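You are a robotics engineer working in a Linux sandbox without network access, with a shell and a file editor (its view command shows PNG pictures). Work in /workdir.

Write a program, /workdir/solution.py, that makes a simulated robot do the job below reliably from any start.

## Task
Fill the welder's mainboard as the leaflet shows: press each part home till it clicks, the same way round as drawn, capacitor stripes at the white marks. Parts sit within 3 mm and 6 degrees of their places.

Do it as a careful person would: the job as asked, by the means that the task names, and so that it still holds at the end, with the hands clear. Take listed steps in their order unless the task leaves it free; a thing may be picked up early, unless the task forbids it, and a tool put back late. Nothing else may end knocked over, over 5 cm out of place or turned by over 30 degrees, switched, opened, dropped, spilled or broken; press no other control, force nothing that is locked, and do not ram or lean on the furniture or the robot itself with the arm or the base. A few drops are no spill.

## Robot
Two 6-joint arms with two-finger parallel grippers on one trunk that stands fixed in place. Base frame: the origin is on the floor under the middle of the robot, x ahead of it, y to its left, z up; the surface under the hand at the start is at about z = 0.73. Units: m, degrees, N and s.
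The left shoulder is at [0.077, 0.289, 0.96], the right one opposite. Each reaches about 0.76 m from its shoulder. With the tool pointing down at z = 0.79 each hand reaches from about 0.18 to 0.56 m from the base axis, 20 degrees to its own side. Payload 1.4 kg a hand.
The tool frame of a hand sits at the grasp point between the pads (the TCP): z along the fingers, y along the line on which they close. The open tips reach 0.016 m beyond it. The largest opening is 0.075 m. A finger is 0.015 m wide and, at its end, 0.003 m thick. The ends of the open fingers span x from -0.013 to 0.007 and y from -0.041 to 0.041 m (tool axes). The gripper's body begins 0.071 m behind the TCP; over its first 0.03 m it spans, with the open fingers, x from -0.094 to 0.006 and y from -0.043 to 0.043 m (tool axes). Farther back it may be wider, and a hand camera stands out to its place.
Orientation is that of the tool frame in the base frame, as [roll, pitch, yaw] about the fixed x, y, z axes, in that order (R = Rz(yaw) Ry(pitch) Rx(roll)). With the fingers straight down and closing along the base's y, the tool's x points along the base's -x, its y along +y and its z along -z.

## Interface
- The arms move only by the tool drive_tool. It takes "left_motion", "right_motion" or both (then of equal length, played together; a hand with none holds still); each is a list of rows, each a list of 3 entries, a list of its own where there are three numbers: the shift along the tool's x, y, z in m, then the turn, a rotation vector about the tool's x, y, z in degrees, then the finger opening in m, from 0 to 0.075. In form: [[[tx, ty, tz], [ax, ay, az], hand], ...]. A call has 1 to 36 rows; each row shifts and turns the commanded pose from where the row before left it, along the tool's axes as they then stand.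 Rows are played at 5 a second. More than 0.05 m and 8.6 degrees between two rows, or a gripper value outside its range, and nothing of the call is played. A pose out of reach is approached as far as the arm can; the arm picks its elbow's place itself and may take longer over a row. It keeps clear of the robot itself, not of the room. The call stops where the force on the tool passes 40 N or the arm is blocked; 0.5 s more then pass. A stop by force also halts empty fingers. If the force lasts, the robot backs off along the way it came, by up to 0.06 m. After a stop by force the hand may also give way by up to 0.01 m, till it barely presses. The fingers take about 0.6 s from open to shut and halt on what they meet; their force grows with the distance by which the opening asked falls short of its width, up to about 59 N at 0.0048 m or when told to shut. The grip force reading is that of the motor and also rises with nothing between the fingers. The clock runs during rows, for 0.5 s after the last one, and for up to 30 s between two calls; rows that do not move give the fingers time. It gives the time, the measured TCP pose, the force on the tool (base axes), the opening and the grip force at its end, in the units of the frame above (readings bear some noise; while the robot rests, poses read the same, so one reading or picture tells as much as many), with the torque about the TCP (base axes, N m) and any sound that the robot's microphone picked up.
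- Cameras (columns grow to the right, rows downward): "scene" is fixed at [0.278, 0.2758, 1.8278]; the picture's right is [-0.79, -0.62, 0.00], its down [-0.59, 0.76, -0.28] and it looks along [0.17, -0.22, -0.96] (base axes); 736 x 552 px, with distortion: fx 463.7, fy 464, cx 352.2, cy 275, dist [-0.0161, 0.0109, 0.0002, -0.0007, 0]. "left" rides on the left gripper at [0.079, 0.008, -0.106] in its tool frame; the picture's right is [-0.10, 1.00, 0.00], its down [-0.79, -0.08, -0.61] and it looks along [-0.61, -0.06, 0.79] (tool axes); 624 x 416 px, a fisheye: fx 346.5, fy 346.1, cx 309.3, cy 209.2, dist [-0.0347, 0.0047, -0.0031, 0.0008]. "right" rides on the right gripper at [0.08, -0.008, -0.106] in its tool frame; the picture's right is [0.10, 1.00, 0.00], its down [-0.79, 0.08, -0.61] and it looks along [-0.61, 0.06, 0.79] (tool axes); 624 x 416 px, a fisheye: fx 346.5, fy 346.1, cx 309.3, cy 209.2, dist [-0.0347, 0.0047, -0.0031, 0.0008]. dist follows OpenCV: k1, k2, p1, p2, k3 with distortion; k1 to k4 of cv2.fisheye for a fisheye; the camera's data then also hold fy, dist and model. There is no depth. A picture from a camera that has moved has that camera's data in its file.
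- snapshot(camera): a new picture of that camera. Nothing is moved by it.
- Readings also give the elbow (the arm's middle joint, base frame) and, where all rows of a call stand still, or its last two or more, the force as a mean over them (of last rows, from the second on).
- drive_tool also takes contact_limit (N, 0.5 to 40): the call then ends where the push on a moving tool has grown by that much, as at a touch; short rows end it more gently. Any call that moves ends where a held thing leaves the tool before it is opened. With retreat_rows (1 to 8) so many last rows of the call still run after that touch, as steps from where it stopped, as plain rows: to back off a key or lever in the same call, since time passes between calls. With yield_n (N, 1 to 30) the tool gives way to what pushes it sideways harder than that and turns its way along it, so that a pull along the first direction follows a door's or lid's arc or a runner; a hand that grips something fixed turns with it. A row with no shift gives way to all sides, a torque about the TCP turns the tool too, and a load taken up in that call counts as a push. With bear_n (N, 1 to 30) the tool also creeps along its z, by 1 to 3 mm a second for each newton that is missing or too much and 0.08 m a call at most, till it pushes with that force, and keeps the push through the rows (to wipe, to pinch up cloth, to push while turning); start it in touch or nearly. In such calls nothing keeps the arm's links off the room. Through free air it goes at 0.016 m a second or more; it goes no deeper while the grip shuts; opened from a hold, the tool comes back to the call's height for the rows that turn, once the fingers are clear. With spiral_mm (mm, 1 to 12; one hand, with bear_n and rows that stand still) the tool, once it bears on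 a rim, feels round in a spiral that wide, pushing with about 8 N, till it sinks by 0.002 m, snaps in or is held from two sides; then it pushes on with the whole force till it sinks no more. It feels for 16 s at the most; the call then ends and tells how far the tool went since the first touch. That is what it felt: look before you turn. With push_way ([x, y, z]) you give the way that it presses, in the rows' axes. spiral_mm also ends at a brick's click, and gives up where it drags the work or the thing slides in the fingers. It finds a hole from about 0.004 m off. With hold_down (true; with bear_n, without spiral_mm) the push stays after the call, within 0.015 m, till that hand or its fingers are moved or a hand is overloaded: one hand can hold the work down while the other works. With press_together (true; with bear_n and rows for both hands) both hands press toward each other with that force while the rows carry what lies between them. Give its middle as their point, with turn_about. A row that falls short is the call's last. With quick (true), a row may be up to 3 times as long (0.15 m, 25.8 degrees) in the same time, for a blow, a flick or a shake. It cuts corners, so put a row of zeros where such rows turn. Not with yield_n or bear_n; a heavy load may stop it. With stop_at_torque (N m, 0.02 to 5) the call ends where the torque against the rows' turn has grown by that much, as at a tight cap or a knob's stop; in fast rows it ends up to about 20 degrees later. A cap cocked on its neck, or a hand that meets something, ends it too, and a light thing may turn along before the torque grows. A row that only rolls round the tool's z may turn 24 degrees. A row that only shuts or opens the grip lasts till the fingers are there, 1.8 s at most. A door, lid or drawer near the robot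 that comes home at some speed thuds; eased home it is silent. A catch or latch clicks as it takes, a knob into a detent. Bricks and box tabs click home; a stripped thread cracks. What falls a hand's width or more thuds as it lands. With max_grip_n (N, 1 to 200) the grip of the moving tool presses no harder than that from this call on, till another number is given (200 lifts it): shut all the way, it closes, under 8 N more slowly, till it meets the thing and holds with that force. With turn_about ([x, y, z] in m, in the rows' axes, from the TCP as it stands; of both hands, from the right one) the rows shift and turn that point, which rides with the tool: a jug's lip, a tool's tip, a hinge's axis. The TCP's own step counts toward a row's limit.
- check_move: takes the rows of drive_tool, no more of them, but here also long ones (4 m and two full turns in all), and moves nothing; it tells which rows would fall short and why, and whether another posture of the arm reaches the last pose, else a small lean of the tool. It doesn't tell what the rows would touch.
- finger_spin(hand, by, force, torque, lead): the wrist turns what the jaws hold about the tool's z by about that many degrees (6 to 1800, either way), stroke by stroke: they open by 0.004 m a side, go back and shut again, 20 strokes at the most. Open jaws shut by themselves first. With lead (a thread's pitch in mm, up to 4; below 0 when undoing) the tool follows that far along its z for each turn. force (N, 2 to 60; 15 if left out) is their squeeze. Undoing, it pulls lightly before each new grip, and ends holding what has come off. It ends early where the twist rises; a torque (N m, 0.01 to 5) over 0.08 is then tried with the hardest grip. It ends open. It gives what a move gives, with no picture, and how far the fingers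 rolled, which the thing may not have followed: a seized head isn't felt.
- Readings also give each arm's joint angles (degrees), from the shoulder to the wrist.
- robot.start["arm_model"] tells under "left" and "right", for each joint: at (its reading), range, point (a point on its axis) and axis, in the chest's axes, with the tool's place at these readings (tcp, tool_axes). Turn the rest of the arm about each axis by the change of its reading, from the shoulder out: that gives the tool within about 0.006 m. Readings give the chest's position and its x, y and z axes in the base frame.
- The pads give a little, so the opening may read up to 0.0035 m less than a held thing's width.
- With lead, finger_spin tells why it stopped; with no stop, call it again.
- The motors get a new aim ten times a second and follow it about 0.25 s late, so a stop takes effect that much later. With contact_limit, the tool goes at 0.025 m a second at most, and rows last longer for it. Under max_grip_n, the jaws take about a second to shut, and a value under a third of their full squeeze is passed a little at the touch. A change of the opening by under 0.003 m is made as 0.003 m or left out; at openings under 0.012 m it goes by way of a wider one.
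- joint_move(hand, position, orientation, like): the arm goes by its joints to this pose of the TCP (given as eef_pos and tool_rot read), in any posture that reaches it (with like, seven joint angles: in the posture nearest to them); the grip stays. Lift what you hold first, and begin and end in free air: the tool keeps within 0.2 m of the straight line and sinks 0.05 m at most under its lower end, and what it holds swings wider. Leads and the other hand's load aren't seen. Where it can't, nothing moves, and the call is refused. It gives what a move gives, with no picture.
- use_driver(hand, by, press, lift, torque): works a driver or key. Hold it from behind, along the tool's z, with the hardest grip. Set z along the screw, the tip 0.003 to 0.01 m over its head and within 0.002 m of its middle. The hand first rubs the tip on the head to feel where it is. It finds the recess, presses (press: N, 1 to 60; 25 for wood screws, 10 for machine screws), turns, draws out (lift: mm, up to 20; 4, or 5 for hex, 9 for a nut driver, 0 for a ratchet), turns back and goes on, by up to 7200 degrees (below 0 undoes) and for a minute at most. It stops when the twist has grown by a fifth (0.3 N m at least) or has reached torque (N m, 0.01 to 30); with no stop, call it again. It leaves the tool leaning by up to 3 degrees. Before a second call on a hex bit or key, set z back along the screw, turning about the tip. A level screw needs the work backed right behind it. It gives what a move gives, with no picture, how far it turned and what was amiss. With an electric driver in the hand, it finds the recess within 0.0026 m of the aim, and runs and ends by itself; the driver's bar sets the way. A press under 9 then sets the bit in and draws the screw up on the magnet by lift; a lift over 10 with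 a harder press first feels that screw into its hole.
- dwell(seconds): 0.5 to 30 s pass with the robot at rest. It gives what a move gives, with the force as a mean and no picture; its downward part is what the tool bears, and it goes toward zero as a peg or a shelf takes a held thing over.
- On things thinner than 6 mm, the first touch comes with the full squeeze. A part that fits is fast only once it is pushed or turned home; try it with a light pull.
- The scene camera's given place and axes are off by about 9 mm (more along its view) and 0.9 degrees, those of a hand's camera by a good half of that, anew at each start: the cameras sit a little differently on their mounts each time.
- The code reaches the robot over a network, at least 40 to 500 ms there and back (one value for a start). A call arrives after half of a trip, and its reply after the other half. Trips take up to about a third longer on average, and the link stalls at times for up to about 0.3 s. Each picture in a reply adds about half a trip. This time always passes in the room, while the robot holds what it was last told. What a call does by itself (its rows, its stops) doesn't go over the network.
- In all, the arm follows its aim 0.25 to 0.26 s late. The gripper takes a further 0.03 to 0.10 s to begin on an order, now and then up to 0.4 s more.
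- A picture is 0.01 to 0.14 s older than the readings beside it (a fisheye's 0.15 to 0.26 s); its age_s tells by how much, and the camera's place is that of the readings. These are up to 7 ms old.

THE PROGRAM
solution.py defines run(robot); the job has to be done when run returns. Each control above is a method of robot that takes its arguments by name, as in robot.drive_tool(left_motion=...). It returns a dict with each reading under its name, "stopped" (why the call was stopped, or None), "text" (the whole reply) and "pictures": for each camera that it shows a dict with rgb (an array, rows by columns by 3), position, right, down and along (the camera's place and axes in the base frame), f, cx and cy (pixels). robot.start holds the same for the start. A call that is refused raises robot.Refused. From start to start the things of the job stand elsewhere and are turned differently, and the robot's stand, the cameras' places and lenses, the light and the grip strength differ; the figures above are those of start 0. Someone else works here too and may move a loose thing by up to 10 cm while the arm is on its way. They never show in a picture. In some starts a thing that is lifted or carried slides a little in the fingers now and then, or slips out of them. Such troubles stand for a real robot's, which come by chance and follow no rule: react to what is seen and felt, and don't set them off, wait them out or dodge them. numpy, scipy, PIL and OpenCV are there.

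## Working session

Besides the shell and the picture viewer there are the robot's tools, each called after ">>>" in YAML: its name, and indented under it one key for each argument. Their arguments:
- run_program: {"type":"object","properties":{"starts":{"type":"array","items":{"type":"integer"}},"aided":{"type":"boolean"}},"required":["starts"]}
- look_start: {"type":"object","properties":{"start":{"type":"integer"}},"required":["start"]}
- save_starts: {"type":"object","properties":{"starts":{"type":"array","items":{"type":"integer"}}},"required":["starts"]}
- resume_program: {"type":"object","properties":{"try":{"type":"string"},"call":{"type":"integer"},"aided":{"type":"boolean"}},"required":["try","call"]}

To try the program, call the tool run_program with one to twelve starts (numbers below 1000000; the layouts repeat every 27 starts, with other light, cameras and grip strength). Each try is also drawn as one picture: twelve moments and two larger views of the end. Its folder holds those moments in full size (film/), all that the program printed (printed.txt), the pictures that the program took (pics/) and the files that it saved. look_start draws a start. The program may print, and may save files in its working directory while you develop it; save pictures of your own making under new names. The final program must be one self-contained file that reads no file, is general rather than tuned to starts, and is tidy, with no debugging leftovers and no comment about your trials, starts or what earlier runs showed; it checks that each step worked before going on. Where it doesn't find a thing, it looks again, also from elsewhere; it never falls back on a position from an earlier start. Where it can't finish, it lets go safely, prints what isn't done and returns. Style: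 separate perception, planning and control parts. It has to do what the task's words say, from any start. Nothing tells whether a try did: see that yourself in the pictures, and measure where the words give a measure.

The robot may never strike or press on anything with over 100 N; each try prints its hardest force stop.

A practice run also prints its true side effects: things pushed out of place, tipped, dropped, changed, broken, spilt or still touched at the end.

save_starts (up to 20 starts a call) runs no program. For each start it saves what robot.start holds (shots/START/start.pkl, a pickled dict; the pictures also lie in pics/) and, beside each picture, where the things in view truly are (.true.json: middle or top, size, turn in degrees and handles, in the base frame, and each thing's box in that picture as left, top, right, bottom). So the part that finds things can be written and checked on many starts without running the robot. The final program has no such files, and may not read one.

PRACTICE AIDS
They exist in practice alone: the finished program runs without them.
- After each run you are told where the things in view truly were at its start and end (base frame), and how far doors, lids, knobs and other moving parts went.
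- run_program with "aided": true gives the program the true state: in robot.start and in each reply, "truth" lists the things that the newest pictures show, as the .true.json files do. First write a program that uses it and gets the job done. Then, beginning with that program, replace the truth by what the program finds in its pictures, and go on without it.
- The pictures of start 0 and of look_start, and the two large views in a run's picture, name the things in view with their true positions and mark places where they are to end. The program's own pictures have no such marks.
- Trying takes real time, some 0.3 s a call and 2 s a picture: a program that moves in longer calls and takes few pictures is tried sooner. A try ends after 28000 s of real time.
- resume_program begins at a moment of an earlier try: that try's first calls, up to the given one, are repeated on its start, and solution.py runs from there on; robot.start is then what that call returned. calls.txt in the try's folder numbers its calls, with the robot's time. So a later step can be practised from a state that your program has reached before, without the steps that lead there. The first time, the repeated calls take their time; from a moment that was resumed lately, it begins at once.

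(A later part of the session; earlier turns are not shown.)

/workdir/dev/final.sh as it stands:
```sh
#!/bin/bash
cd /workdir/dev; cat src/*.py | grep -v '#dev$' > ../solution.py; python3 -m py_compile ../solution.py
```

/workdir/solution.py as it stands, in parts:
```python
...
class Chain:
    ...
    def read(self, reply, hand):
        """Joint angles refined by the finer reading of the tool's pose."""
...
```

View /workdir/runs/026_start81/film.png

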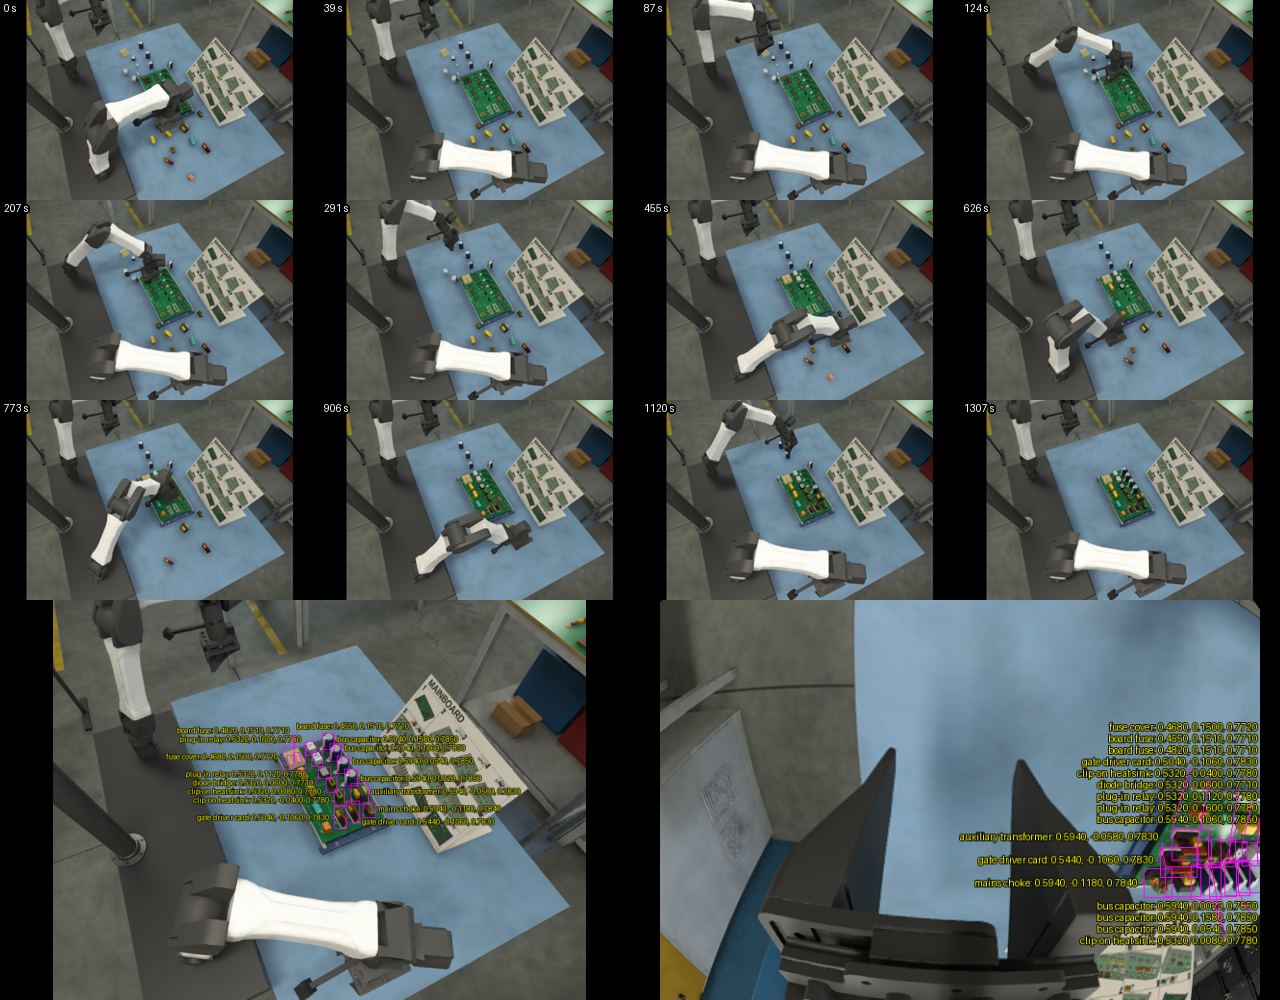

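```bash
cd /workdir/dev; cat src/a_geometry.py src/b0_solids.py src/b1_shapes.py
```

```text
"""Fill the welder's mainboard in the order of its leaflet.

Geometry    rigid transforms
Shapes      the board, its parts and the hand, built from convex solids
Perception  those shapes rendered and fitted to the hand cameras' pictures
Arm model   kinematics, and their calibration against what the cameras see
Planning    grasps that can be reached and touch nothing else
Control     joint moves that make up for friction, and pushes of a set force
Job         survey, then pick, align, press and check each part

Lengths are in m and angles in radians, except in the shape tables (mm).
"""
import contextlib
import itertools
import re

import cv2
import numpy as np
from scipy.spatial import ConvexHull
from scipy.spatial.transform import Rotation

MM = 0.001
DEG = np.pi / 180
UP = np.array([0.0, 0.0, 1.0])
HERE = np.eye(4)


# ---------------------------------------------------------------- Geometry

def turn(vector):
    """Rotation matrix of a rotation vector."""
    return cv2.Rodrigues(np.asarray(vector, float))[0]


def turn_vector(matrix):
    return Rotation.from_matrix(matrix).as_rotvec()


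def pose(position=(0, 0, 0), rotation=None):
    result = np.eye(4)
    result[:3, 3] = position
    if rotation is not None:
        result[:3, :3] = rotation
    return result


def inverse(frame):
    return pose(-frame[:3, :3].T @ frame[:3, 3], frame[:3, :3].T)


def apply(frame, points):
    return np.asarray(points) @ frame[:3, :3].T + frame[:3, 3]


def step_pose(step):
    """Pose of a six-vector: shift, then rotation vector."""
    return pose(step[:3], turn(step[3:]))


def step_between(a, b):
    """Six-vector that leads from pose a to pose b, in the axes of a."""
    relative = inverse(a) @ b
    return np.r_[relative[:3, 3], turn_vector(relative[:3, :3])]


def blend(a, b, share):
    return a @ step_pose(share * step_between(a, b))


def shifted(frame, shift):
    return pose(frame[:3, 3] + shift, frame[:3, :3])


def at_height(frame, height):
    return shifted(frame, UP * (height - frame[2, 3]))


def turned(frame, point, vector):
    """The frame turned about one of its points; the rotation vector is in the parent's axes."""
    centre, rotation = apply(frame, point), turn(vector) @ frame[:3, :3]
    return pose(centre - rotation @ point, rotation)


def upright(position, yaw):
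    return pose(position, turn(UP * yaw))


def yaw_of(frame):
    return np.arctan2(frame[1, 0] - frame[0, 1], frame[0, 0] + frame[1, 1])


def tool_pose(position, yaw=0.0, tilt=0.0):
    """Fingers down, then tilted away from the robot and turned by yaw."""
    return pose(position, turn(UP * yaw) @ turn([0, np.pi - tilt, 0]))


def heading_of(tool):
    return np.arctan2(-tool[0, 1], tool[1, 1])


def tilt_of(tool):
    return np.arctan2(-tool[2, 0], -tool[2, 2])


def angle_between(a, b):
    return np.linalg.norm(step_between(a, b)[3:])


def spread(shift, angle):
    """Information matrix of independent errors in mm and degrees."""
    sigma = np.r_[np.broadcast_to(shift, 3) * MM, np.broadcast_to(angle, 3) * DEG]
    return np.diag(sigma ** -2.0)


def adjoint(frame):
    """Matrix that takes a step in the frame's axes to the same step in its parent's."""
    result = np.zeros((6, 6))
    result[:3, :3] = result[3:, 3:] = frame[:3, :3]
    result[:3, 3:] = np.cross(frame[:3, 3], frame[:3, :3].T).T
    return result


def carried(information, frame):
    """Information on steps in the parent's axes, as information on steps in the frame's."""
    return adjoint(frame).T @ information @ adjoint(frame)


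# ------------------------------------------------------------------ Shapes

class Shape:
    """Convex solids, each given as (corner points in mm, colour[, smooth axis]).

    The faces of a solid that look the same way form a patch of one colour;
    a round solid is one patch all round its smooth axis.
    """

    def __init__(self, solids, scale=1.0):
        self.planes, self.patches, self.hulls, colours, facings, axes = [], [], [], [], [], []
        for corners, colour, *smooth in solids:
            corners = np.asarray(corners, float) * scale * MM
            hull = ConvexHull(corners)
            planes = hull.equations[np.unique(hull.equations.round(5), axis=0, return_index=True)[1]]
            axis = np.argmax(np.abs(planes[:, :3]) * [1, 1.01, 1.02], axis=1)
            side = 2 * axis + (planes[np.arange(len(planes)), axis] < 0)
            if smooth:
                side[axis != smooth[0]] = 6
            sides, patch = np.unique(side, return_inverse=True)
            self.planes.append(planes)
            self.patches.append(patch + len(colours))
            self.hulls.append(corners[hull.simplices])
            colours += [FIN_SHADE if colour == BRASS and s != 4 else colour for s in sides]
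            facings += [planes[side == s, :3].mean(axis=0) for s in sides]
            axes += [np.eye(3)[smooth[0]] if s == 6 else np.zeros(3) for s in sides]
        self.colours = np.array(colours, np.float32)
        self.facings, self.axes = np.array(facings), np.array(axes)
        outlines = [edge_points(triangles, 40 * MM) for triangles in self.hulls]
        self.outline = np.vstack(outlines)
        self.starts = np.cumsum([0] + [len(points) for points in outlines[:-1]])

    def normals(self, eye):
        """The way each patch faces; a round one faces the eye."""
        across = eye - self.axes * (self.axes @ eye)[:, None]
        across /= np.linalg.norm(across, axis=1, keepdims=True) + 1e-9
        return np.where(self.axes.any(axis=1, keepdims=True), across, self.facings)

    def skin(self, spacing):
        return np.vstack([edge_points(triangles, spacing) for triangles in self.hulls])


def edge_points(triangles, spacing):
    """Points along the edges of triangles, no farther apart than the spacing."""
    a, b = triangles.reshape(-1, 3), np.roll(triangles, 1, axis=1).reshape(-1, 3)
    counts = np.ceil(np.linalg.norm(b - a, axis=1) / spacing).astype(int)
    edge = np.repeat(np.arange(len(a)), counts + 1)
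    share = np.concatenate([np.linspace(0, 1, count + 1) for count in counts])
    return np.unique((a[edge] + (b - a)[edge] * share[:, None]).round(6), axis=0)


def block(x, y, length, width, low, high, colour, bevel=0.0):
    half = np.array([length, width, high - low]) / 2
    signs = np.array(list(itertools.product((-1, 1), repeat=3)))
    insets = bevel * (1 - np.eye(3)) if bevel else np.zeros((1, 3))
    corners = np.vstack([signs * (half - inset) for inset in insets])
    return corners + [x, y, (low + high) / 2], colour


def circle(radius, count=20):
    angles = np.arange(count) * 2 * np.pi / count
    return radius * np.c_[np.cos(angles), np.sin(angles)]


def post(x, y, levels, colour, count=20):
    """Upright round solid through (height, diameter) levels."""
    rings = [np.c_[circle(size / 2, count) + [x, y], np.full(count, z)] for z, size in levels]
    return np.vstack(rings), colour, 2


def rod(start, end, z, diameter, colour):
    """Round solid lying along x."""
    ring = circle(diameter / 2, 16) + [0, z]
    return np.vstack([np.c_[np.full(16, x), ring] for x in (start, end)]), colour, 0


def walls(x, y, length, width, thick, low, high, colour):
    """Four walls round an opening of this length and width."""
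    return ([block(x + s * (length + thick) / 2, y, thick, width, low, high, colour) for s in (-1, 1)]
            + [block(x, y + s * (width + thick) / 2, length + 2 * thick, thick, low, high, colour)
               for s in (-1, 1)])


def collar(x, y, bore, thick, high, colour, count=16):
    inner, outer = circle(bore / 2, count), circle(bore / 2 + thick, count)
    pieces = [np.vstack([inner[[k - 1, k]], outer[[k - 1, k]]]) + [x, y] for k in range(count)]
    return [(np.vstack([np.c_[piece, np.full(4, z)] for z in (0, high)]), colour, 2) for piece in pieces]


def row(count, pitch):
    return (np.arange(count) - (count - 1) / 2) * pitch


MAT, PCB, NAVY = (125, 160, 195), (45, 135, 70), (55, 75, 120)
BLACK, DARK, GREY, CHIP = (48, 48, 47), (42, 44, 46), (64, 65, 66), (45, 50, 56)
WHITE, METAL, SILVER, NICKEL = (230, 236, 240), (195, 195, 195), (195, 201, 204), (150, 158, 162)
GOLD, BRASS, FIN_SHADE, COPPER = (170, 135, 60), (168, 147, 85), (82, 76, 42), (170, 85, 35)
TEAL, ORANGE, YELLOW, RED = (68, 175, 168), (230, 138, 72), (203, 175, 48), (172, 62, 52)
BLUE, GREEN = (60, 82, 133), (75, 125, 82)
AMBER, HAZE, PAPER = (205, 198, 155), (185, 179, 141), (205, 205, 200)


def foot(length, width, pins, pitch, high=5.0):
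    """The plug under a part; its bright pins mirror the mat."""
    return ([block(0, 0, length, width, 0, high, DARK)]
            + [block(x, 0, 3, width + 0.3, 0.4, 0.7 * high, MAT) for x in row(pins, pitch)])


def fuse():
    """The lower sides of its caps mirror the mat."""
    solids = [rod(-10.2, 10.2, 5, 9.3, WHITE)]
    for s in (-1, 1):
        cap = rod(s * 10.2, s * 18.3, 5, 9.4, MAT)[0]
        solids += [(cap[cap[:, 2] > 6.5], NICKEL, 0), (cap[cap[:, 2] < 7], MAT, 0)]
    return solids


def cover():
    return walls(0, 0, 50.4, 48.6, 2.8, 0, 22, AMBER) + [block(0, 0, 50.4, 48.6, 20, 22, HAZE)]


def bridge():
    return foot(28, 21.5, 3, 9.1) + [
        block(0, 0, 34, 27.9, 5, 19.2, DARK, 2.2), block(0, 0, 28.4, 22.5, 18, 19.4, SILVER),
        post(0, 0, [(18.4, 8.4), (20.3, 6.4)], NICKEL, 10)]


def relay():
    return foot(24, 17.8, 3, 7.6) + [block(0, 0, 30, 24.3, 4.9, 32.8, WHITE, 1)]


def terminal(poles, colour):
    length = 10 * poles + 3
    solids = foot(length - 5, 13, poles, 11.5 if poles == 2 else 8.1, 3.9)
    solids.append(block(0, 0, length, 18.8, 3.9, 23.2, colour, 1.5))
    for x in row(poles, 10):
        solids += [post(x, 3, [(22, 7), (23.4, 5.5)], SILVER, 10), block(x, -9.4, 6.7, 0.4, 8.2, 15.8, CHIP)]
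    return solids


def snubber():
    return foot(34, 13, 4, 7.25, 4.7) + [block(0, 0, 40, 18.2, 4.7, 33.6, YELLOW, 1.7)]


def heat_sink():
    solids = walls(0, 0, 17, 5.8, 2.9, 0, 36, BRASS)
    for side in (-1, 1):
        solids += [block(x, side * 8.02, 1.55, 4.45, 0, 36, BRASS) for x in row(4, 7)]
        solids += [block(side * 13.75, y, 4.7, 1.55, 0, 36, BRASS) for y in row(3, 5)]
    return solids


def gate_card():
    return foot(48, 11, 6, 6.15, 5.5) + [
        block(0, 0, 51.3, 12.7, 5.5, 9.8, DARK), block(0, 3, 54, 1.6, 9.8, 43.3, RED),
        block(-12.5, -0.4, 18, 6.8, 11.9, 28.7, YELLOW, 1),
        block(13, 1.05, 18, 3.9, 12.5, 21.1, CHIP), block(13, 1.05, 18, 3.9, 24.2, 32.8, CHIP)]


def choke():
    def section(angle, thick, wide, offset=0.0, slant=0.0):
        around = (np.arange(8) - 0.3) * np.pi / 4
        angle, radius = angle + slant * np.sin(around), 11.35 + thick * np.cos(around)
        return np.c_[radius * np.sin(angle) + offset * np.cos(angle), wide * np.sin(around),
                     25.2 - radius * np.cos(angle) + offset * np.sin(angle)]

    core = [(np.vstack([section((k + end) * np.pi / 6, 6, 6) for end in (0, 1)]), GREEN, 1) for k in range(12)]
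    turns = [(np.vstack([section(angle, 6.75, 6.5, side, 0.052) for side in (-0.7, 0.7)]), COPPER, 1)
             for angle in np.linspace(0.48, 2 * np.pi - 0.48, 25)]
    return foot(29.1, 15.5, 3, 9.5, 5.2) + [block(0, 0, 35.2, 21.2, 5.2, 7.1, DARK)] + core + turns


def transformer():
    return foot(38, 30, 4, 8.1, 4.7) + [
        block(0, 0, 44, 34.5, 4.7, 7.9, DARK), block(0, 0, 43.6, 15.2, 7.9, 41.9, GREY),
        block(0, 0, 27.4, 34.8, 11.8, 38.1, YELLOW, 3.9)]


def capacitor():
    profile = ((17.75, 0.8), (17.75, 49.7), (17.2, 50.15), (14, 50.15), (14, 0.8))
    stripe = [(r * np.sin(a), -r * np.cos(a), z) for a in row(4, 0.265) for r, z in profile]
    return [post(0, 0, [(0, 34.5), (0.3, 35), (49.7, 35), (50, 34.4)], BLUE, 28),
            post(0, 0, [(49, 28), (50.1, 28)], SILVER, 24), (stripe, WHITE, 2)]


def socket(length, width, pins, pitch, colour=BLACK):
    """Socket for a foot of this size."""
    thick = 2.2 if colour == BLACK else 2.65
    length, width = length + 5.85 - 2 * thick, width + 5.95 - 2 * thick
    return (walls(0, 0, length, width, thick, 0, 5.1, colour) + [block(0, 0, length, width, 0, 0.3, (85, 85, 88))]
            + [block(x, 0, 2.95, 0.63 * width, 0, 0.5, GOLD) for x in row(pins, pitch)])


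def ring():
    marks = [block(0, -25.1, 12.1, 7.8, 0, 0.1, WHITE), block(0, -20.3, 11.4, 1.7, 1.8, 8.1, WHITE)]
    return collar(0, 0, 36.2, 2.55, 6.8, BLACK) + marks


def transistor():
    return [block(0, 0, 15.7, 4.8, 0, 20.7, BLACK)]


def fuse_plate():
    return [block(0, 0, 49.8, 47.7, 0, 3, BLACK)]


def fuse_clips():
    return [solid for x in (-14, 14) for solid in (
        block(x, 0, 6.9, 11.1, 3, 5.9, COPPER), *(block(x, y, 6.9, 2.15, 3, 11.7, COPPER) for y in (-6.6, 6.6)))]


def cradle():
    """The rails and end stands that hold the board."""
    solids = []
    for s in (-1, 1):
        solids += [block(0, s * 103.3, 369.5, 4.4, -6, 1.7, METAL), block(0, s * 97.7, 369.5, 6.8, -6, -2.5, METAL),
                   block(s * 180, 0, 29.6, 227, -32, -25.5, NAVY), block(s * 164.2, 0, 12, 204.4, -25.5, -6, NAVY)]
    return solids


def finger(side, barred):
    """One finger with its pad at y = 0; one of the two carries a cross bar."""
    def level(z, near, far, inner, outer, edge):
        return [(near, side * inner, z), (near, side * outer, z), (far, side * edge, z), (far, side * (edge + 3), z)]

    levels = [level(16, 6.5, -6.2, 0, 2.7, 0), level(-11.3, 7.2, -28.6, 0.3, 6.8, 0.5),
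              level(-25, 7.5, -41.3, 1.5, 12, 1.55), level(-53, 8.2, -67.4, 2.5, 22.7, 3.2),
              [(x, side * y, -62.1) for x in (8, -90) for y in (3.9, 23.1)]]
    solids = [(lower + upper, GREY, 2) for lower, upper in zip(levels, levels[1:])]
    if barred:
        solids += [block(-41, side * 13.5, 98, 19.2, -69.8, -62.1, GREY),
                   block(0.55, side * -15.35, 13.4, 38.5, -75, -63.4, GREY)]
    return solids


class Gripper:
    """The shapes of one hand, in its tool frame."""

    def __init__(self, hand):
        barred = 1 if hand == "left" else -1
        self.fingers = {side: Shape(finger(side, side == barred)) for side in (-1, 1)}
        self.palm = Shape([block(-38.5, 0, 89, 74.8, -95, -75.9, GREY)])

    def pieces(self, opening):
        fingers = [(shape, pose((0, side * opening / 2, 0))) for side, shape in self.fingers.items()]
        return fingers + [(self.palm, np.eye(4))]


class Kind:
    """A kind of part: x runs along it, z up from its foot, and its front faces -y.

    size: its outer measures. plug: those of the section that mates with the board.
    lean: degrees by which it is tipped along and across to enter.
    pinch: y and z of the point to hold it by. tips: how far above its foot the fingers end.
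    rim, home: its foot's height over the board as it enters, and when seated.
    hollow: it goes over its socket, not into it. sided: its front differs from its back.
    """

    def __init__(self, shape, size, plug, lean, pinch, tips, rim=5, home=0, hollow=False, sided=False):
        self.base, self.attitude, self.rolls = self, HERE, 0
        self.pieces, self.outline = [(shape, HERE)], shape.outline
        self.size, self.plug, self.pinch = np.array(size) * MM, np.array(plug) * MM, np.r_[0, pinch] * MM
        self.tips, self.rim, self.home = tips * MM, rim * MM, home * MM
        self.lean, self.hollow, self.sided = lean, hollow, sided
        self.middle, self.round = UP * self.size[2] / 2, size[0] == size[1]
        sides = [turn([90 * DEG, 0, 0]) @ turn(UP * spin * DEG) for spin in range(0, 360, 45 if self.round else 90)]
        toppled = [Toppled(self, roll) for roll in sides + [turn([np.pi, 0, 0])] if size[2] > 15]
        self.stances = [self] + [stance for stance in toppled if stance.steady]


class Toppled:
    """A kind of part as it rests on its side or its top; attitude is its own frame in a level one."""

    def __init__(self, base, roll):
        faces = ConvexHull((base.outline - base.middle) @ roll.T).equations
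        face = faces[np.argmax(faces[:, 2] / faces[:, 3])]
        rotation = turn(np.cross(face[:3], -UP)) @ roll
        points = base.outline @ rotation.T
        self.size = np.ptp(points, axis=0)
        self.base, self.rolls, self.steady = base, 1 - round(roll[2, 2]), -face[2] > np.cos(10 * DEG)
        self.attitude = pose(-points.min(axis=0) - self.size * [0.5, 0.5, 0], rotation)
        self.pieces, self.outline = [(base.pieces[0][0], self.attitude)], apply(self.attitude, base.outline)
        self.middle, self.pinch = UP * self.size[2] / 2, apply(self.attitude, base.pinch)
        self.tips = self.pinch[2] - 10 * MM if self.pinch[2] > 15 * MM else MM
        self.round = base.round and self.rolls == 2


FUSE = Kind(Shape(fuse()), (38, 10, 10), (37, 1), (8.5, 0), (0, 5), 1, rim=10.7, home=5.9, hollow=True)
COVER = Kind(Shape(cover()), (56, 54, 24), (51, 49), (3.5, 3.5), (0, 14), 5, rim=3, hollow=True)
BRIDGE = Kind(Shape(bridge(), 0.975), (34, 28, 19), (28, 22), (4.5, 7), (0, 14), 9.5)
RELAY = Kind(Shape(relay()), (30, 24, 34), (24, 18), (5, 8), (0, 21), 12)
TERMINAL_4 = Kind(Shape(terminal(4, TEAL)), (43, 19, 23), (38, 13), (3.5, 9), (0, 15), 10.5, rim=4.5, sided=True)
TERMINAL_2 = Kind(Shape(terminal(2, ORANGE)), (23, 19, 23), (18, 13), (6, 9), (0, 15), 10.5, rim=4.5, sided=True)
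SNUBBER = Kind(Shape(snubber()), (40, 19, 34), (34, 13), (3.5, 10), (0, 20), 11)
HEAT_SINK = Kind(Shape(heat_sink()), (32, 20, 36), (17, 6), (6, 13), (0, 20), 9, rim=21, hollow=True)
CARD = Kind(Shape(gate_card()), (54, 13, 44), (48, 11), (3, 10), (2.7, 23), 12, sided=True)
CHOKE = Kind(Shape(choke()), (37, 22, 46), (30, 16), (5.2, 9), (0, 27), 15)
TRANSFORMER = Kind(Shape(transformer()), (44, 36, 43), (38, 30), (4.2, 5.5), (0, 25), 13)
CAPACITOR = Kind(Shape(capacitor(), 0.985), (35, 35, 50), (0, 35), (0, 6), (0, 32), 20, rim=7, sided=True)
for _n, _k in list(globals().items()):  #dev
    if isinstance(_k, Kind):  #dev
        _k.name, _k.shape = _n.lower(), _k.pieces[0][0]  #dev
        for _i, _t in enumerate(_k.stances[1:]):  #dev
            _t.name = f"{_k.name}/{_i}"  #dev


class Place:
    """Where a part belongs: mm to the right of the board's middle, and away from the robot."""

    def __init__(self, label, kind, right, away, solids):
        self.label, self.kind, self.shape = label, kind, Shape(solids)
        self.frame = pose((right * MM, away * MM, 0))
        self.seat = shifted(self.frame, UP * kind.home)


LEAFLET = [
    Place("F1", FUSE, -130, -46.5, fuse_clips()),
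    Place("F2", FUSE, -130, -73.5, fuse_clips()),
    Place("F1 F2", COVER, -130, -60, fuse_plate()),
    Place("D1", BRIDGE, -40, 4, socket(28, 22, 3, 8.9)),
    Place("K2", RELAY, -92, 4, socket(24, 18, 3, 7.65)),
    Place("K1", RELAY, -140, 4, socket(24, 18, 3, 7.65)),
    Place("X1", TERMINAL_4, 68, -72, socket(38, 13, 4, 8.1, TEAL)),
    Place("X2", TERMINAL_2, 134, -72, socket(18, 13, 2, 11.4, ORANGE)),
    Place("C5", SNUBBER, -56, -62, socket(34, 13, 4, 7.25)),
    Place("C6", SNUBBER, 2, -62, socket(34, 13, 4, 7.25)),
    Place("Q1", HEAT_SINK, 12, 4, transistor()),
    Place("Q2", HEAT_SINK, 60, 4, transistor()),
    Place("G1", CARD, 126, 17, socket(48.4, 11.2, 6, 6.15, WHITE)),
    Place("G2", CARD, 126, -23, socket(48.4, 11.2, 6, 6.15, WHITE)),
    Place("L1", CHOKE, 138, 66, socket(29.6, 15.8, 3, 9.6)),
    Place("T1", TRANSFORMER, 78, 66, socket(37.6, 29.7, 4, 8.1)),
    Place("C4", CAPACITOR, 18, 66, ring()),
    Place("C3", CAPACITOR, -34, 66, ring()),
    Place("C2", CAPACITOR, -86, 66, ring()),
    Place("C1", CAPACITOR, -138, 66, ring()),
]
BARE_BOARD = Shape([block(0, 0, 339.9, 200.2, -1.6, 0, PCB)])
CRADLE = Shape(cradle())
STAND = Shape([block(0, 20, 440, 40, 0, 300, PAPER)])
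BOARD_HEIGHT = 30.5 * MM
KINDS = list(dict.fromkeys(place.kind for place in LEAFLET))
```

```bash
cd /workdir/dev; cat src/c0_render.py; head -5 src/c1_view.py; which pyflakes pylint flake8; python3 -c "import pyflakes" 
```

```text
# -------------------------------------------------------------- Perception

class Lens:
    """A fisheye lens: points to pixels, and the ray of every pixel."""

    def __init__(self, data):
        self.focal = np.array([data["f"], data["fy"]])
        self.centre = np.array([data["cx"], data["cy"]])
        self.dist = np.array(data["dist"], float)
        self.size = np.array(data["rgb"].shape[1::-1])
        self.rays = {fine: self.grid(fine) for fine in (1, 2)}

    def bend(self, angle):
        return angle * np.polyval(np.r_[self.dist[::-1], 1], angle ** 2)

    def grid(self, fine):
        columns, rows = (((np.arange(n * fine) + 0.5) / fine - 0.5) for n in self.size)
        pixels = np.stack(np.meshgrid(columns, rows), axis=-1)
        return np.ascontiguousarray(np.moveaxis(self.ray(pixels), -1, 0), np.float32)

    def ray(self, pixels):
        flat = (np.asarray(pixels) - self.centre) / self.focal
        radius = np.linalg.norm(flat, axis=-1, keepdims=True) + 1e-9
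        angles = np.linspace(0, 1.4, 2000)
        angle = np.interp(radius, self.bend(angles), angles)
        return np.concatenate([flat / radius * np.sin(angle), np.cos(angle)], axis=-1)

    def project(self, points):
        radius = np.hypot(points[..., 0], points[..., 1]) + 1e-9
        angle = np.minimum(np.arctan2(radius, points[..., 2]), 1.4)
        return self.centre + self.focal * points[..., :2] * (self.bend(angle) / radius)[..., None]

    def flow(self, frame, points):
        """Pixel motion of a body's points for a small step of its pose."""
        seen = apply(frame, points)
        pixels = self.project(seen)
        slope = np.stack([self.project(seen + 1e-5 * axis) - pixels for axis in frame[:3, :3].T], -1) / 1e-5
        return np.concatenate([slope, np.cross(points[:, None], slope)], axis=-1)

    def window(self, points, margin):
        """Left, top, right and bottom of the pixels that hold these points."""
        pixels = self.project(points)
        low = np.clip(np.floor(pixels.min(axis=0)) - margin, 0, self.size)
        high = np.clip(np.ceil(pixels.max(axis=0)) + margin, 0, self.size)
        return np.r_[low, high].astype(int)


class Body:
    """Shapes that move as one, with their pose in the camera's frame; a glossy one is matched by hue alone."""

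    def __init__(self, pieces, frame, glossy=False):
        self.pieces, self.frame, self.glossy = pieces, frame, glossy

    def points(self):
        return np.vstack([apply(self.frame @ place, shape.outline) for shape, place in self.pieces])


class Rendering:
    """Which patch of which body each ray of a window meets first."""

    def __init__(self, lens, bodies, window, up, fine):
        self.window, self.fine = window, fine
        left, top, right, bottom = window * fine
        self.rays = lens.rays[fine][:, top:bottom, left:right]
        self.nearness = np.zeros(self.rays.shape[1:], np.float32)
        self.patch = np.zeros(self.rays.shape[1:], np.int32)
        self.backdrop = None
        paints, lights, owners = [np.float32([MAT])], [[1.0]], [-1]
        for index, body in enumerate(bodies):
            for shape, place in body.pieces:
                frame = body.frame @ place
                self.draw(lens, shape, frame, len(owners))
                paints.append(shape.colours)
                lights.append(shape.normals(inverse(frame)[:3, 3]) @ frame[:3, :3].T @ up)
                owners += [index] * len(shape.colours)
        self.paints = np.vstack(paints)
        shading = np.stack([np.interp(np.concatenate(lights), (-1, 0, 1), channel) for channel in SHADING], axis=1)
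        self.colours = np.float32(self.paints * shading)
        self.owners = np.array(owners)

    def draw(self, lens, shape, frame, first):
        pixels = (lens.project(apply(frame, shape.outline)) - self.window[:2]) * self.fine
        size = self.patch.shape[::-1]
        lows = np.clip(np.minimum.reduceat(pixels, shape.starts) - 2 * self.fine, 0, size).astype(int)
        highs = np.clip(np.maximum.reduceat(pixels, shape.starts) + 3 * self.fine, 0, size).astype(int)
        eye = inverse(frame)[:3, 3]
        for solid in np.flatnonzero((highs > lows).all(axis=1)):
            planes = shape.planes[solid]
            height = planes[:, :3] @ eye + planes[:, 3]
            front = height > 0
            if not front.any():
                continue
            area = np.s_[lows[solid, 1]:highs[solid, 1], lows[solid, 0]:highs[solid, 0]]
            rays = self.rays[(slice(None),) + area]
            slopes = (planes[:, :3] @ frame[:3, :3].T / -height[:, None]).astype(np.float32)
            flat = rays.reshape(3, -1)
            entries, exits = slopes[front] @ flat, slopes[~front] @ flat
            entry = entries.min(axis=0)
            hit = entry > np.maximum(exits.max(axis=0), self.nearness[area].ravel())
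            mask = hit.reshape(rays.shape[1:])
            self.nearness[area][mask] = entry[hit]
            self.patch[area][mask] = first + shape.patches[solid][front][entries[:, hit].argmin(axis=0)]

    def coarse(self, values):
        return values[::self.fine, ::self.fine]

    def mask(self, index):
        return self.owners[self.coarse(self.patch)] == index

    def paint(self, colours):
        image = np.take(colours, self.patch, axis=0)
        if self.backdrop is not None:
            image += self.backdrop * (self.patch == 0)[..., None]
        if self.fine > 1:
            image = cv2.resize(image, None, fx=1 / self.fine, fy=1 / self.fine, interpolation=cv2.INTER_AREA)
        return blurred(image, LENS_BLUR)

    def match_colours(self, image, slack):
        """Patch colours as this picture shows them, given so many pixels of misfit."""
        patch = self.patch
        inside = np.ones(patch.shape, np.uint8)
        inside[1:] &= patch[1:] == patch[:-1]
        inside[:, 1:] &= patch[:, 1:] == patch[:, :-1]
        depth = self.coarse(cv2.distanceTransform(inside, cv2.DIST_L2, 3)) / self.fine + 0.3
        weight = np.minimum(depth / (1.5 * slack), 1).ravel() ** 3
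        labels = self.coarse(patch).ravel()
        area = np.bincount(labels, weight, len(self.colours))[:, None]
        stiffness = 6 * slack ** 2
        colours = self.colours.copy()
        self.match_backdrop(image - colours[0], (weight * (labels == 0)).reshape(depth.shape), slack)
        for _ in range(2):
            error = (image - self.paint(colours)).reshape(-1, 3)
            total = np.stack([np.bincount(labels, weight * e, len(colours)) for e in error.T], axis=1)
            colours += (total + stiffness * (self.colours - colours)) / (area + stiffness)
        return colours

    def match_backdrop(self, tint, weight, slack):
        """What no body covers is continued from the picture round it."""
        stack = np.dstack([tint * weight[..., None], weight]).astype(np.float32)
        small = cv2.resize(stack, None, fx=0.25, fy=0.25, interpolation=cv2.INTER_AREA)
        small = blurred(small, 0.6 + 0.4 * slack) + 0.01 * blurred(small, 4 + slack)
        self.backdrop = cv2.resize(small[..., :3] / (small[..., 3:] + 1e-5), self.patch.shape[::-1])

    def nearest(self, reach):
        """Per pixel, the nearest body within reach and its distance."""
        key = np.floor(self.coarse(self.nearness) * 1000) * 64 + self.owners[self.coarse(self.patch)] + 1
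        key = cv2.dilate(key.astype(np.float32), np.ones((2 * reach + 1,) * 2, np.uint8))
        return key % 64 - 1, 1000 / np.maximum(key // 64, 1)


LENS_BLUR = 0.85
# Red, green and blue light on faces that look down, sideways and up.
SHADING = ((0.3, 0.54, 1.0), (0.34, 0.58, 1.0), (0.4, 0.63, 1.0))


def blurred(image, sigma):
    return cv2.GaussianBlur(image, (0, 0), sigma, borderType=cv2.BORDER_REPLICATE)


def contrast(image, scale):
    """The picture's structure at one scale, free of slow changes in the light."""
    return blurred(image, scale) - blurred(image, 3 * scale + 1)


def hues(image):
    """The picture with its light and shade taken out."""
    return 170 * image / (np.abs(image).mean(axis=-1, keepdims=True) + 1)


def crop(image, window):
    return image[window[1]:window[3], window[0]:window[2]]


class Fit:
    """A body's pose as found in a picture, how certain it is and how well it matches."""

    def __init__(self, frame, information=None, likeness=0.0, support=0):
        self.frame = frame
        self.information = np.zeros((6, 6)) if information is None else information
        self.likeness = likeness
        self.support = support


class Picture:
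    """A hand camera's picture, to which bodies are fitted."""

    def __init__(self, lens, rgb, up):
        self.lens, self.up = lens, up
        self.image = rgb.astype(np.float32)

    def compare(self, bodies, index, scale, margin=0):
        """Rendering round one body, with the picture and the model at this scale."""
        window = self.lens.window(bodies[index].points(), int(4 * scale + 6 + margin))
        size = window[2:] - window[:2]
        if size.min() < 12:
            return None
        view = Rendering(self.lens, bodies, window, self.up, 2 if size.prod() < 40000 and scale < 2 else 1)
        image = crop(self.image, window)
        model = view.paint(view.match_colours(image, scale + margin))
        if bodies[index].glossy:
            image, model = hues(image), hues(model)
        return view, contrast(image, scale), contrast(model, scale)

    def fit(self, bodies, index, prior, scales, expected=None):
        """Move one body till it matches the picture, from coarse scales to fine ones."""
        expected = bodies[index].frame if expected is None else expected
        for scale in scales:
            result = self.fit_once(bodies, index, expected, prior, scale)
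            bodies[index].frame = result.frame
        return result

    def fit_once(self, bodies, index, expected, prior, scale):
        frame = bodies[index].frame
        compared = self.compare(bodies, index, scale)
        if compared is None:
            return Fit(frame)
        view, seen, model = compared
        owner, distance = view.nearest(int(1.5 * scale + 1.5))
        slope = np.stack([cv2.Sobel(model, -1, *order, scale=1 / 8) for order in ((1, 0), (0, 1))], axis=-1)
        strength = np.einsum("yxcd,yxcd->yx", slope, slope)
        usable = np.zeros(owner.shape, bool)
        stride = max(1, int(scale / 1.4))
        usable[2:-2:stride, 2:-2:stride] = True
        rows, columns = np.nonzero(usable & (owner == index) & (strength > (3.0 / scale) ** 2))
        if len(rows) < 20:
            return Fit(frame)
        thinning = len(rows) // 9000 + 1
        rows, columns = rows[::thinning], columns[::thinning]
        rays = crop(np.moveaxis(self.lens.rays[1], 0, -1), view.window)[rows, columns]
        points = apply(inverse(frame), rays * distance[rows, columns, None])
        slope, strength, wanted = slope[rows, columns], strength[rows, columns], model[rows, columns]
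        jacobian = slope @ self.lens.flow(frame, points)
        variance = 2.0 ** 2 + strength * (0.35 * scale) ** 2
        share = thinning * stride ** 2 / (25 * scale)
        for _ in range(8):
            pixels = (self.lens.project(apply(frame, points)) - view.window[:2]).astype(np.float32)
            found = cv2.remap(seen, pixels[:, None], None, cv2.INTER_LINEAR, borderMode=cv2.BORDER_REPLICATE)[:, 0]
            error = found - wanted
            weight = share / (variance + 0.25 * (error ** 2).sum(axis=1))
            weighted = (jacobian * weight[:, None, None]).reshape(-1, 6)
            information = weighted.T @ jacobian.reshape(-1, 6)
            gradient = weighted.T @ error.ravel() + prior @ step_between(expected, frame)
            frame = frame @ step_pose(-np.linalg.solve(information + prior, gradient))
        even = 1 / variance[:, None]
        likeness = (even * found * wanted).sum() / np.sqrt((even * found ** 2).sum() * (even * wanted ** 2).sum() + 1e-9)
        return Fit(frame, information, likeness, len(rows) * thinning * stride ** 2)

    def slide(self, bodies, index, reach, scale):
        """Shift one body across the view, by up to reach pixels, to its best match."""
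        compared = self.compare(bodies, index, scale, reach)
        if compared is None:
            return
        view, seen, model = compared
        owner, distance = view.nearest(int(1.5 * scale + 1.5))
        mine = owner == index
        if mine.sum() < 30:
            return
        seen, model = (image / np.sqrt(np.linalg.norm(image, axis=2, keepdims=True) + 4) for image in (seen, model))
        padded = cv2.copyMakeBorder(seen, *[reach] * 4, cv2.BORDER_CONSTANT)
        score = cv2.matchTemplate(padded, model * mine[..., None], cv2.TM_CCORR)
        shift = np.array(cv2.minMaxLoc(score)[3]) - reach
        middle = np.argwhere(mine).mean(axis=0)[::-1] + view.window[:2]
        move = (self.lens.ray(middle + shift) - self.lens.ray(middle)) * np.median(distance[mine])
        bodies[index].frame = shifted(bodies[index].frame, move)


TABLE = 0.73
WORK_AREA = np.array([[0.24, -0.62], [0.72, 0.62]])
SIGHT = 0.42which: no pyflakes in (/usr/local/sbin:/usr/local/bin:/usr/sbin:/usr/bin:/sbin:/bin)
which: no pylint in (/usr/local/sbin:/usr/local/bin:/usr/sbin:/usr/bin:/sbin:/bin)
which: no flake8 in (/usr/local/sbin:/usr/local/bin:/usr/sbin:/usr/bin:/sbin:/bin)
Traceback (most recent call last):
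  File "<string>", line 1, in <module>
    import pyflakes
ModuleNotFoundError: No module named 'pyflakes'
```

```bash
cd /workdir/dev; ./final.sh; cd ..; wc solution.py; grep -nE "\bsay\b|\bnote\(|\.like\b|report|_tb|#dev|mmdeg|\.name\b|truth|open\(|pickle" solution.py; cat > /tmp/chk.py <<'E'
import ast,builtins,symtable,collections,re,sys
src=open('/workdir/solution.py').read()
tree=ast.parse(src)
ns={}; exec(compile(src,'s','exec'),ns)
def walk(t):
    for s in t.get_symbols():
        if s.is_global() and s.is_referenced() and s.get_name() not in ns and not hasattr(builtins,s.get_name()): print('undefined',s.get_name(),t.get_name())
        if t.get_type()=='function' and s.is_local() and not s.is_referenced() and not s.is_free() and s.get_name()!='_' and s.get_name()!='self':
            used=any(s.get_name() in [x.get_name() for x in c.get_symbols()] for c in allc(t))
            if not used: print('unused local',s.get_name(),t.get_name())
    for c in t.get_children(): walk(c)
def allc(t):
    for c in t.get_children():
        yield c; yield from allc(c)
walk(symtable.symtable(src,'s','exec'))
loads=collections.Counter(n.id for n in ast.walk(tree) if isinstance(n,ast.Name) and isinstance(n.ctx,ast.Load))
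for k in ns:
    if not k.startswith('__') and not loads[k]: print('unused global',k)
al=collections.Counter(n.attr for n in ast.walk(tree) if isinstance(n,ast.Attribute) and isinstance(n.ctx,ast.Load))
st=set(n.attr for n in ast.walk(tree) if isinstance(n,ast.Attribute) and isinstance(n.ctx,ast.Store))
meth=set(f.name for c in ast.walk(tree) if isinstance(c,ast.ClassDef) for f in c.body if isinstance(f,ast.FunctionDef))
print('attrs never read',[a for a in st|meth if not al[a] and not a.startswith('__')])
print('attrs never set',sorted(a for a in al if a not in st|meth and not hasattr(ns['np'],a) and not hasattr(ns['cv2'],a) and not hasattr(ns['np'].zeros(1),a)))
print('long',[(i+1,len(l)) for i,l in enumerate(src.split('\n')) if len(l)>120])
print('blank runs',[m.start() for m in re.finditer(r'\n\n\n\n',src)], [src[:m.start()].count('\n') for m in re.finditer(r'\n\n\n    ',src)])
E
python3 /tmp/chk.py; grep -n "#" solution.py
```

```text
  2362  13643 112514 solution.py
1739:            # A block between two calls isn't reported; it shows as a firm push that has gone.
2071:        """The cover looks square; if the fingers find it a quarter turn off, correct its pose and say so."""
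unused local colour __init__
unused local spacing skin
unused local half block
unused local signs block
unused local x post
unused local y post
unused local count post
unused local ring rod
unused local x walls
unused local y walls
unused local length walls
unused local width walls
unused local thick walls
unused local low walls
unused local high walls
unused local colour walls
unused local x collar
unused local y collar
unused local high collar
unused local colour collar
unused local inner collar
unused local outer collar
unused local piece collar
unused local side heat_sink
unused local section choke
unused local k choke
unused local profile capacitor
unused local .0 genexpr
unused local barred __init__
unused local opening pieces
unused local .0 genexpr
unused local .0 genexpr
unused local pixels flow
unused local .0 genexpr
unused local kind items
unused local .0 genexpr
unused local without scenery
unused local .0 genexpr
unused local .0 genexpr
unused local .0 genexpr
unused local .0 genexpr
unused local .0 genexpr
unused local .0 genexpr
unused local .0 genexpr
unused local .0 genexpr
unused local others explain
unused local .0 genexpr
unused local .0 genexpr
unused local table laid_out_poses
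unused local before stray_poses
unused local .0 genexpr
unused local opening hand_points
unused local .0 genexpr
unused local above lookout
unused local mild lookout
unused local obstacles insertions
unused local .0 genexpr
unused local .0 genexpr
unused local .0 genexpr
unused local .0 genexpr
unused local swings spots
unused local obstacles spots
unused local goal spots
unused local .0 genexpr
unused local .0 genexpr
unused local obstacles moving
unused local spot moving
unused local .0 genexpr
unused local .0 genexpr
unused local .0 genexpr
unused local move lower
unused local point bear
unused local middle bear
unused local .0 genexpr
unused local .0 genexpr
unused local .0 genexpr
unused local .0 genexpr
attrs never read []
attrs never set ['Refused', 'as_euler', 'as_matrix', 'as_rotvec', 'clear', 'combinations', 'drive_tool', 'dwell', 'equations', 'findall', 'from_euler', 'from_matrix', 'fromkeys', 'get', 'inv', 'join', 'joint_move', 'lstsq', 'pop', 'product', 'reduceat', 'remove', 'setdefault', 'simplices', 'snapshot', 'start', 'suppress']
long [(711, 121), (970, 121), (1388, 121), (1550, 125), (1608, 127)]
blank runs [] [2154]
28:# ---------------------------------------------------------------- Geometry
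128:# ------------------------------------------------------------------ Shapes
467:# -------------------------------------------------------------- Perception
618:# Red, green and blue light on faces that look down, sideways and up.
737:# Cells of the table behind the board, in the board's frame.
1165:# --------------------------------------------------------------- Arm model
1296:# ---------------------------------------------------------------- Planning
1301:# The hand's camera, in the tool frame, has to stay ahead of the robot's body.
1304:# How far from a part its neighbours may be in the way of the hand or its camera.
1306:# Successive tries at a socket: by how many mm the part comes down short, along and across.
1308:# The fuse clips leave room for only these shares of that.
1311:# The arm is unsteady when its elbow is straighter than this.
1379:        # A grasp high up would slip off a part that narrows there.
1638:# ----------------------------------------------------------------- Control
1641:# How far a command must lead its link to drag it backward and forward.
1643:# Play between motor and link, and the lead at which it is taken up.
1645:# How far a joint strays from where a short move should leave it.
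1739:            # A block between two calls isn't reported; it shows as a firm push that has gone.
1888:# --------------------------------------------------------------------- Job
1891:# Tool poses on the left side, as x, y, z, yaw and tilt.
1899:# How far from its corner, along and across, a part may seem to be when it is truly there.
1901:# Newtons down and toward the corner, and degrees of pitch, as a part is pressed home.
2036:            # The fingers end at the table, so a light touch tells its height.
2189:        # Glare may mislead the eye alike each time, so it is trusted less at later attempts.
```

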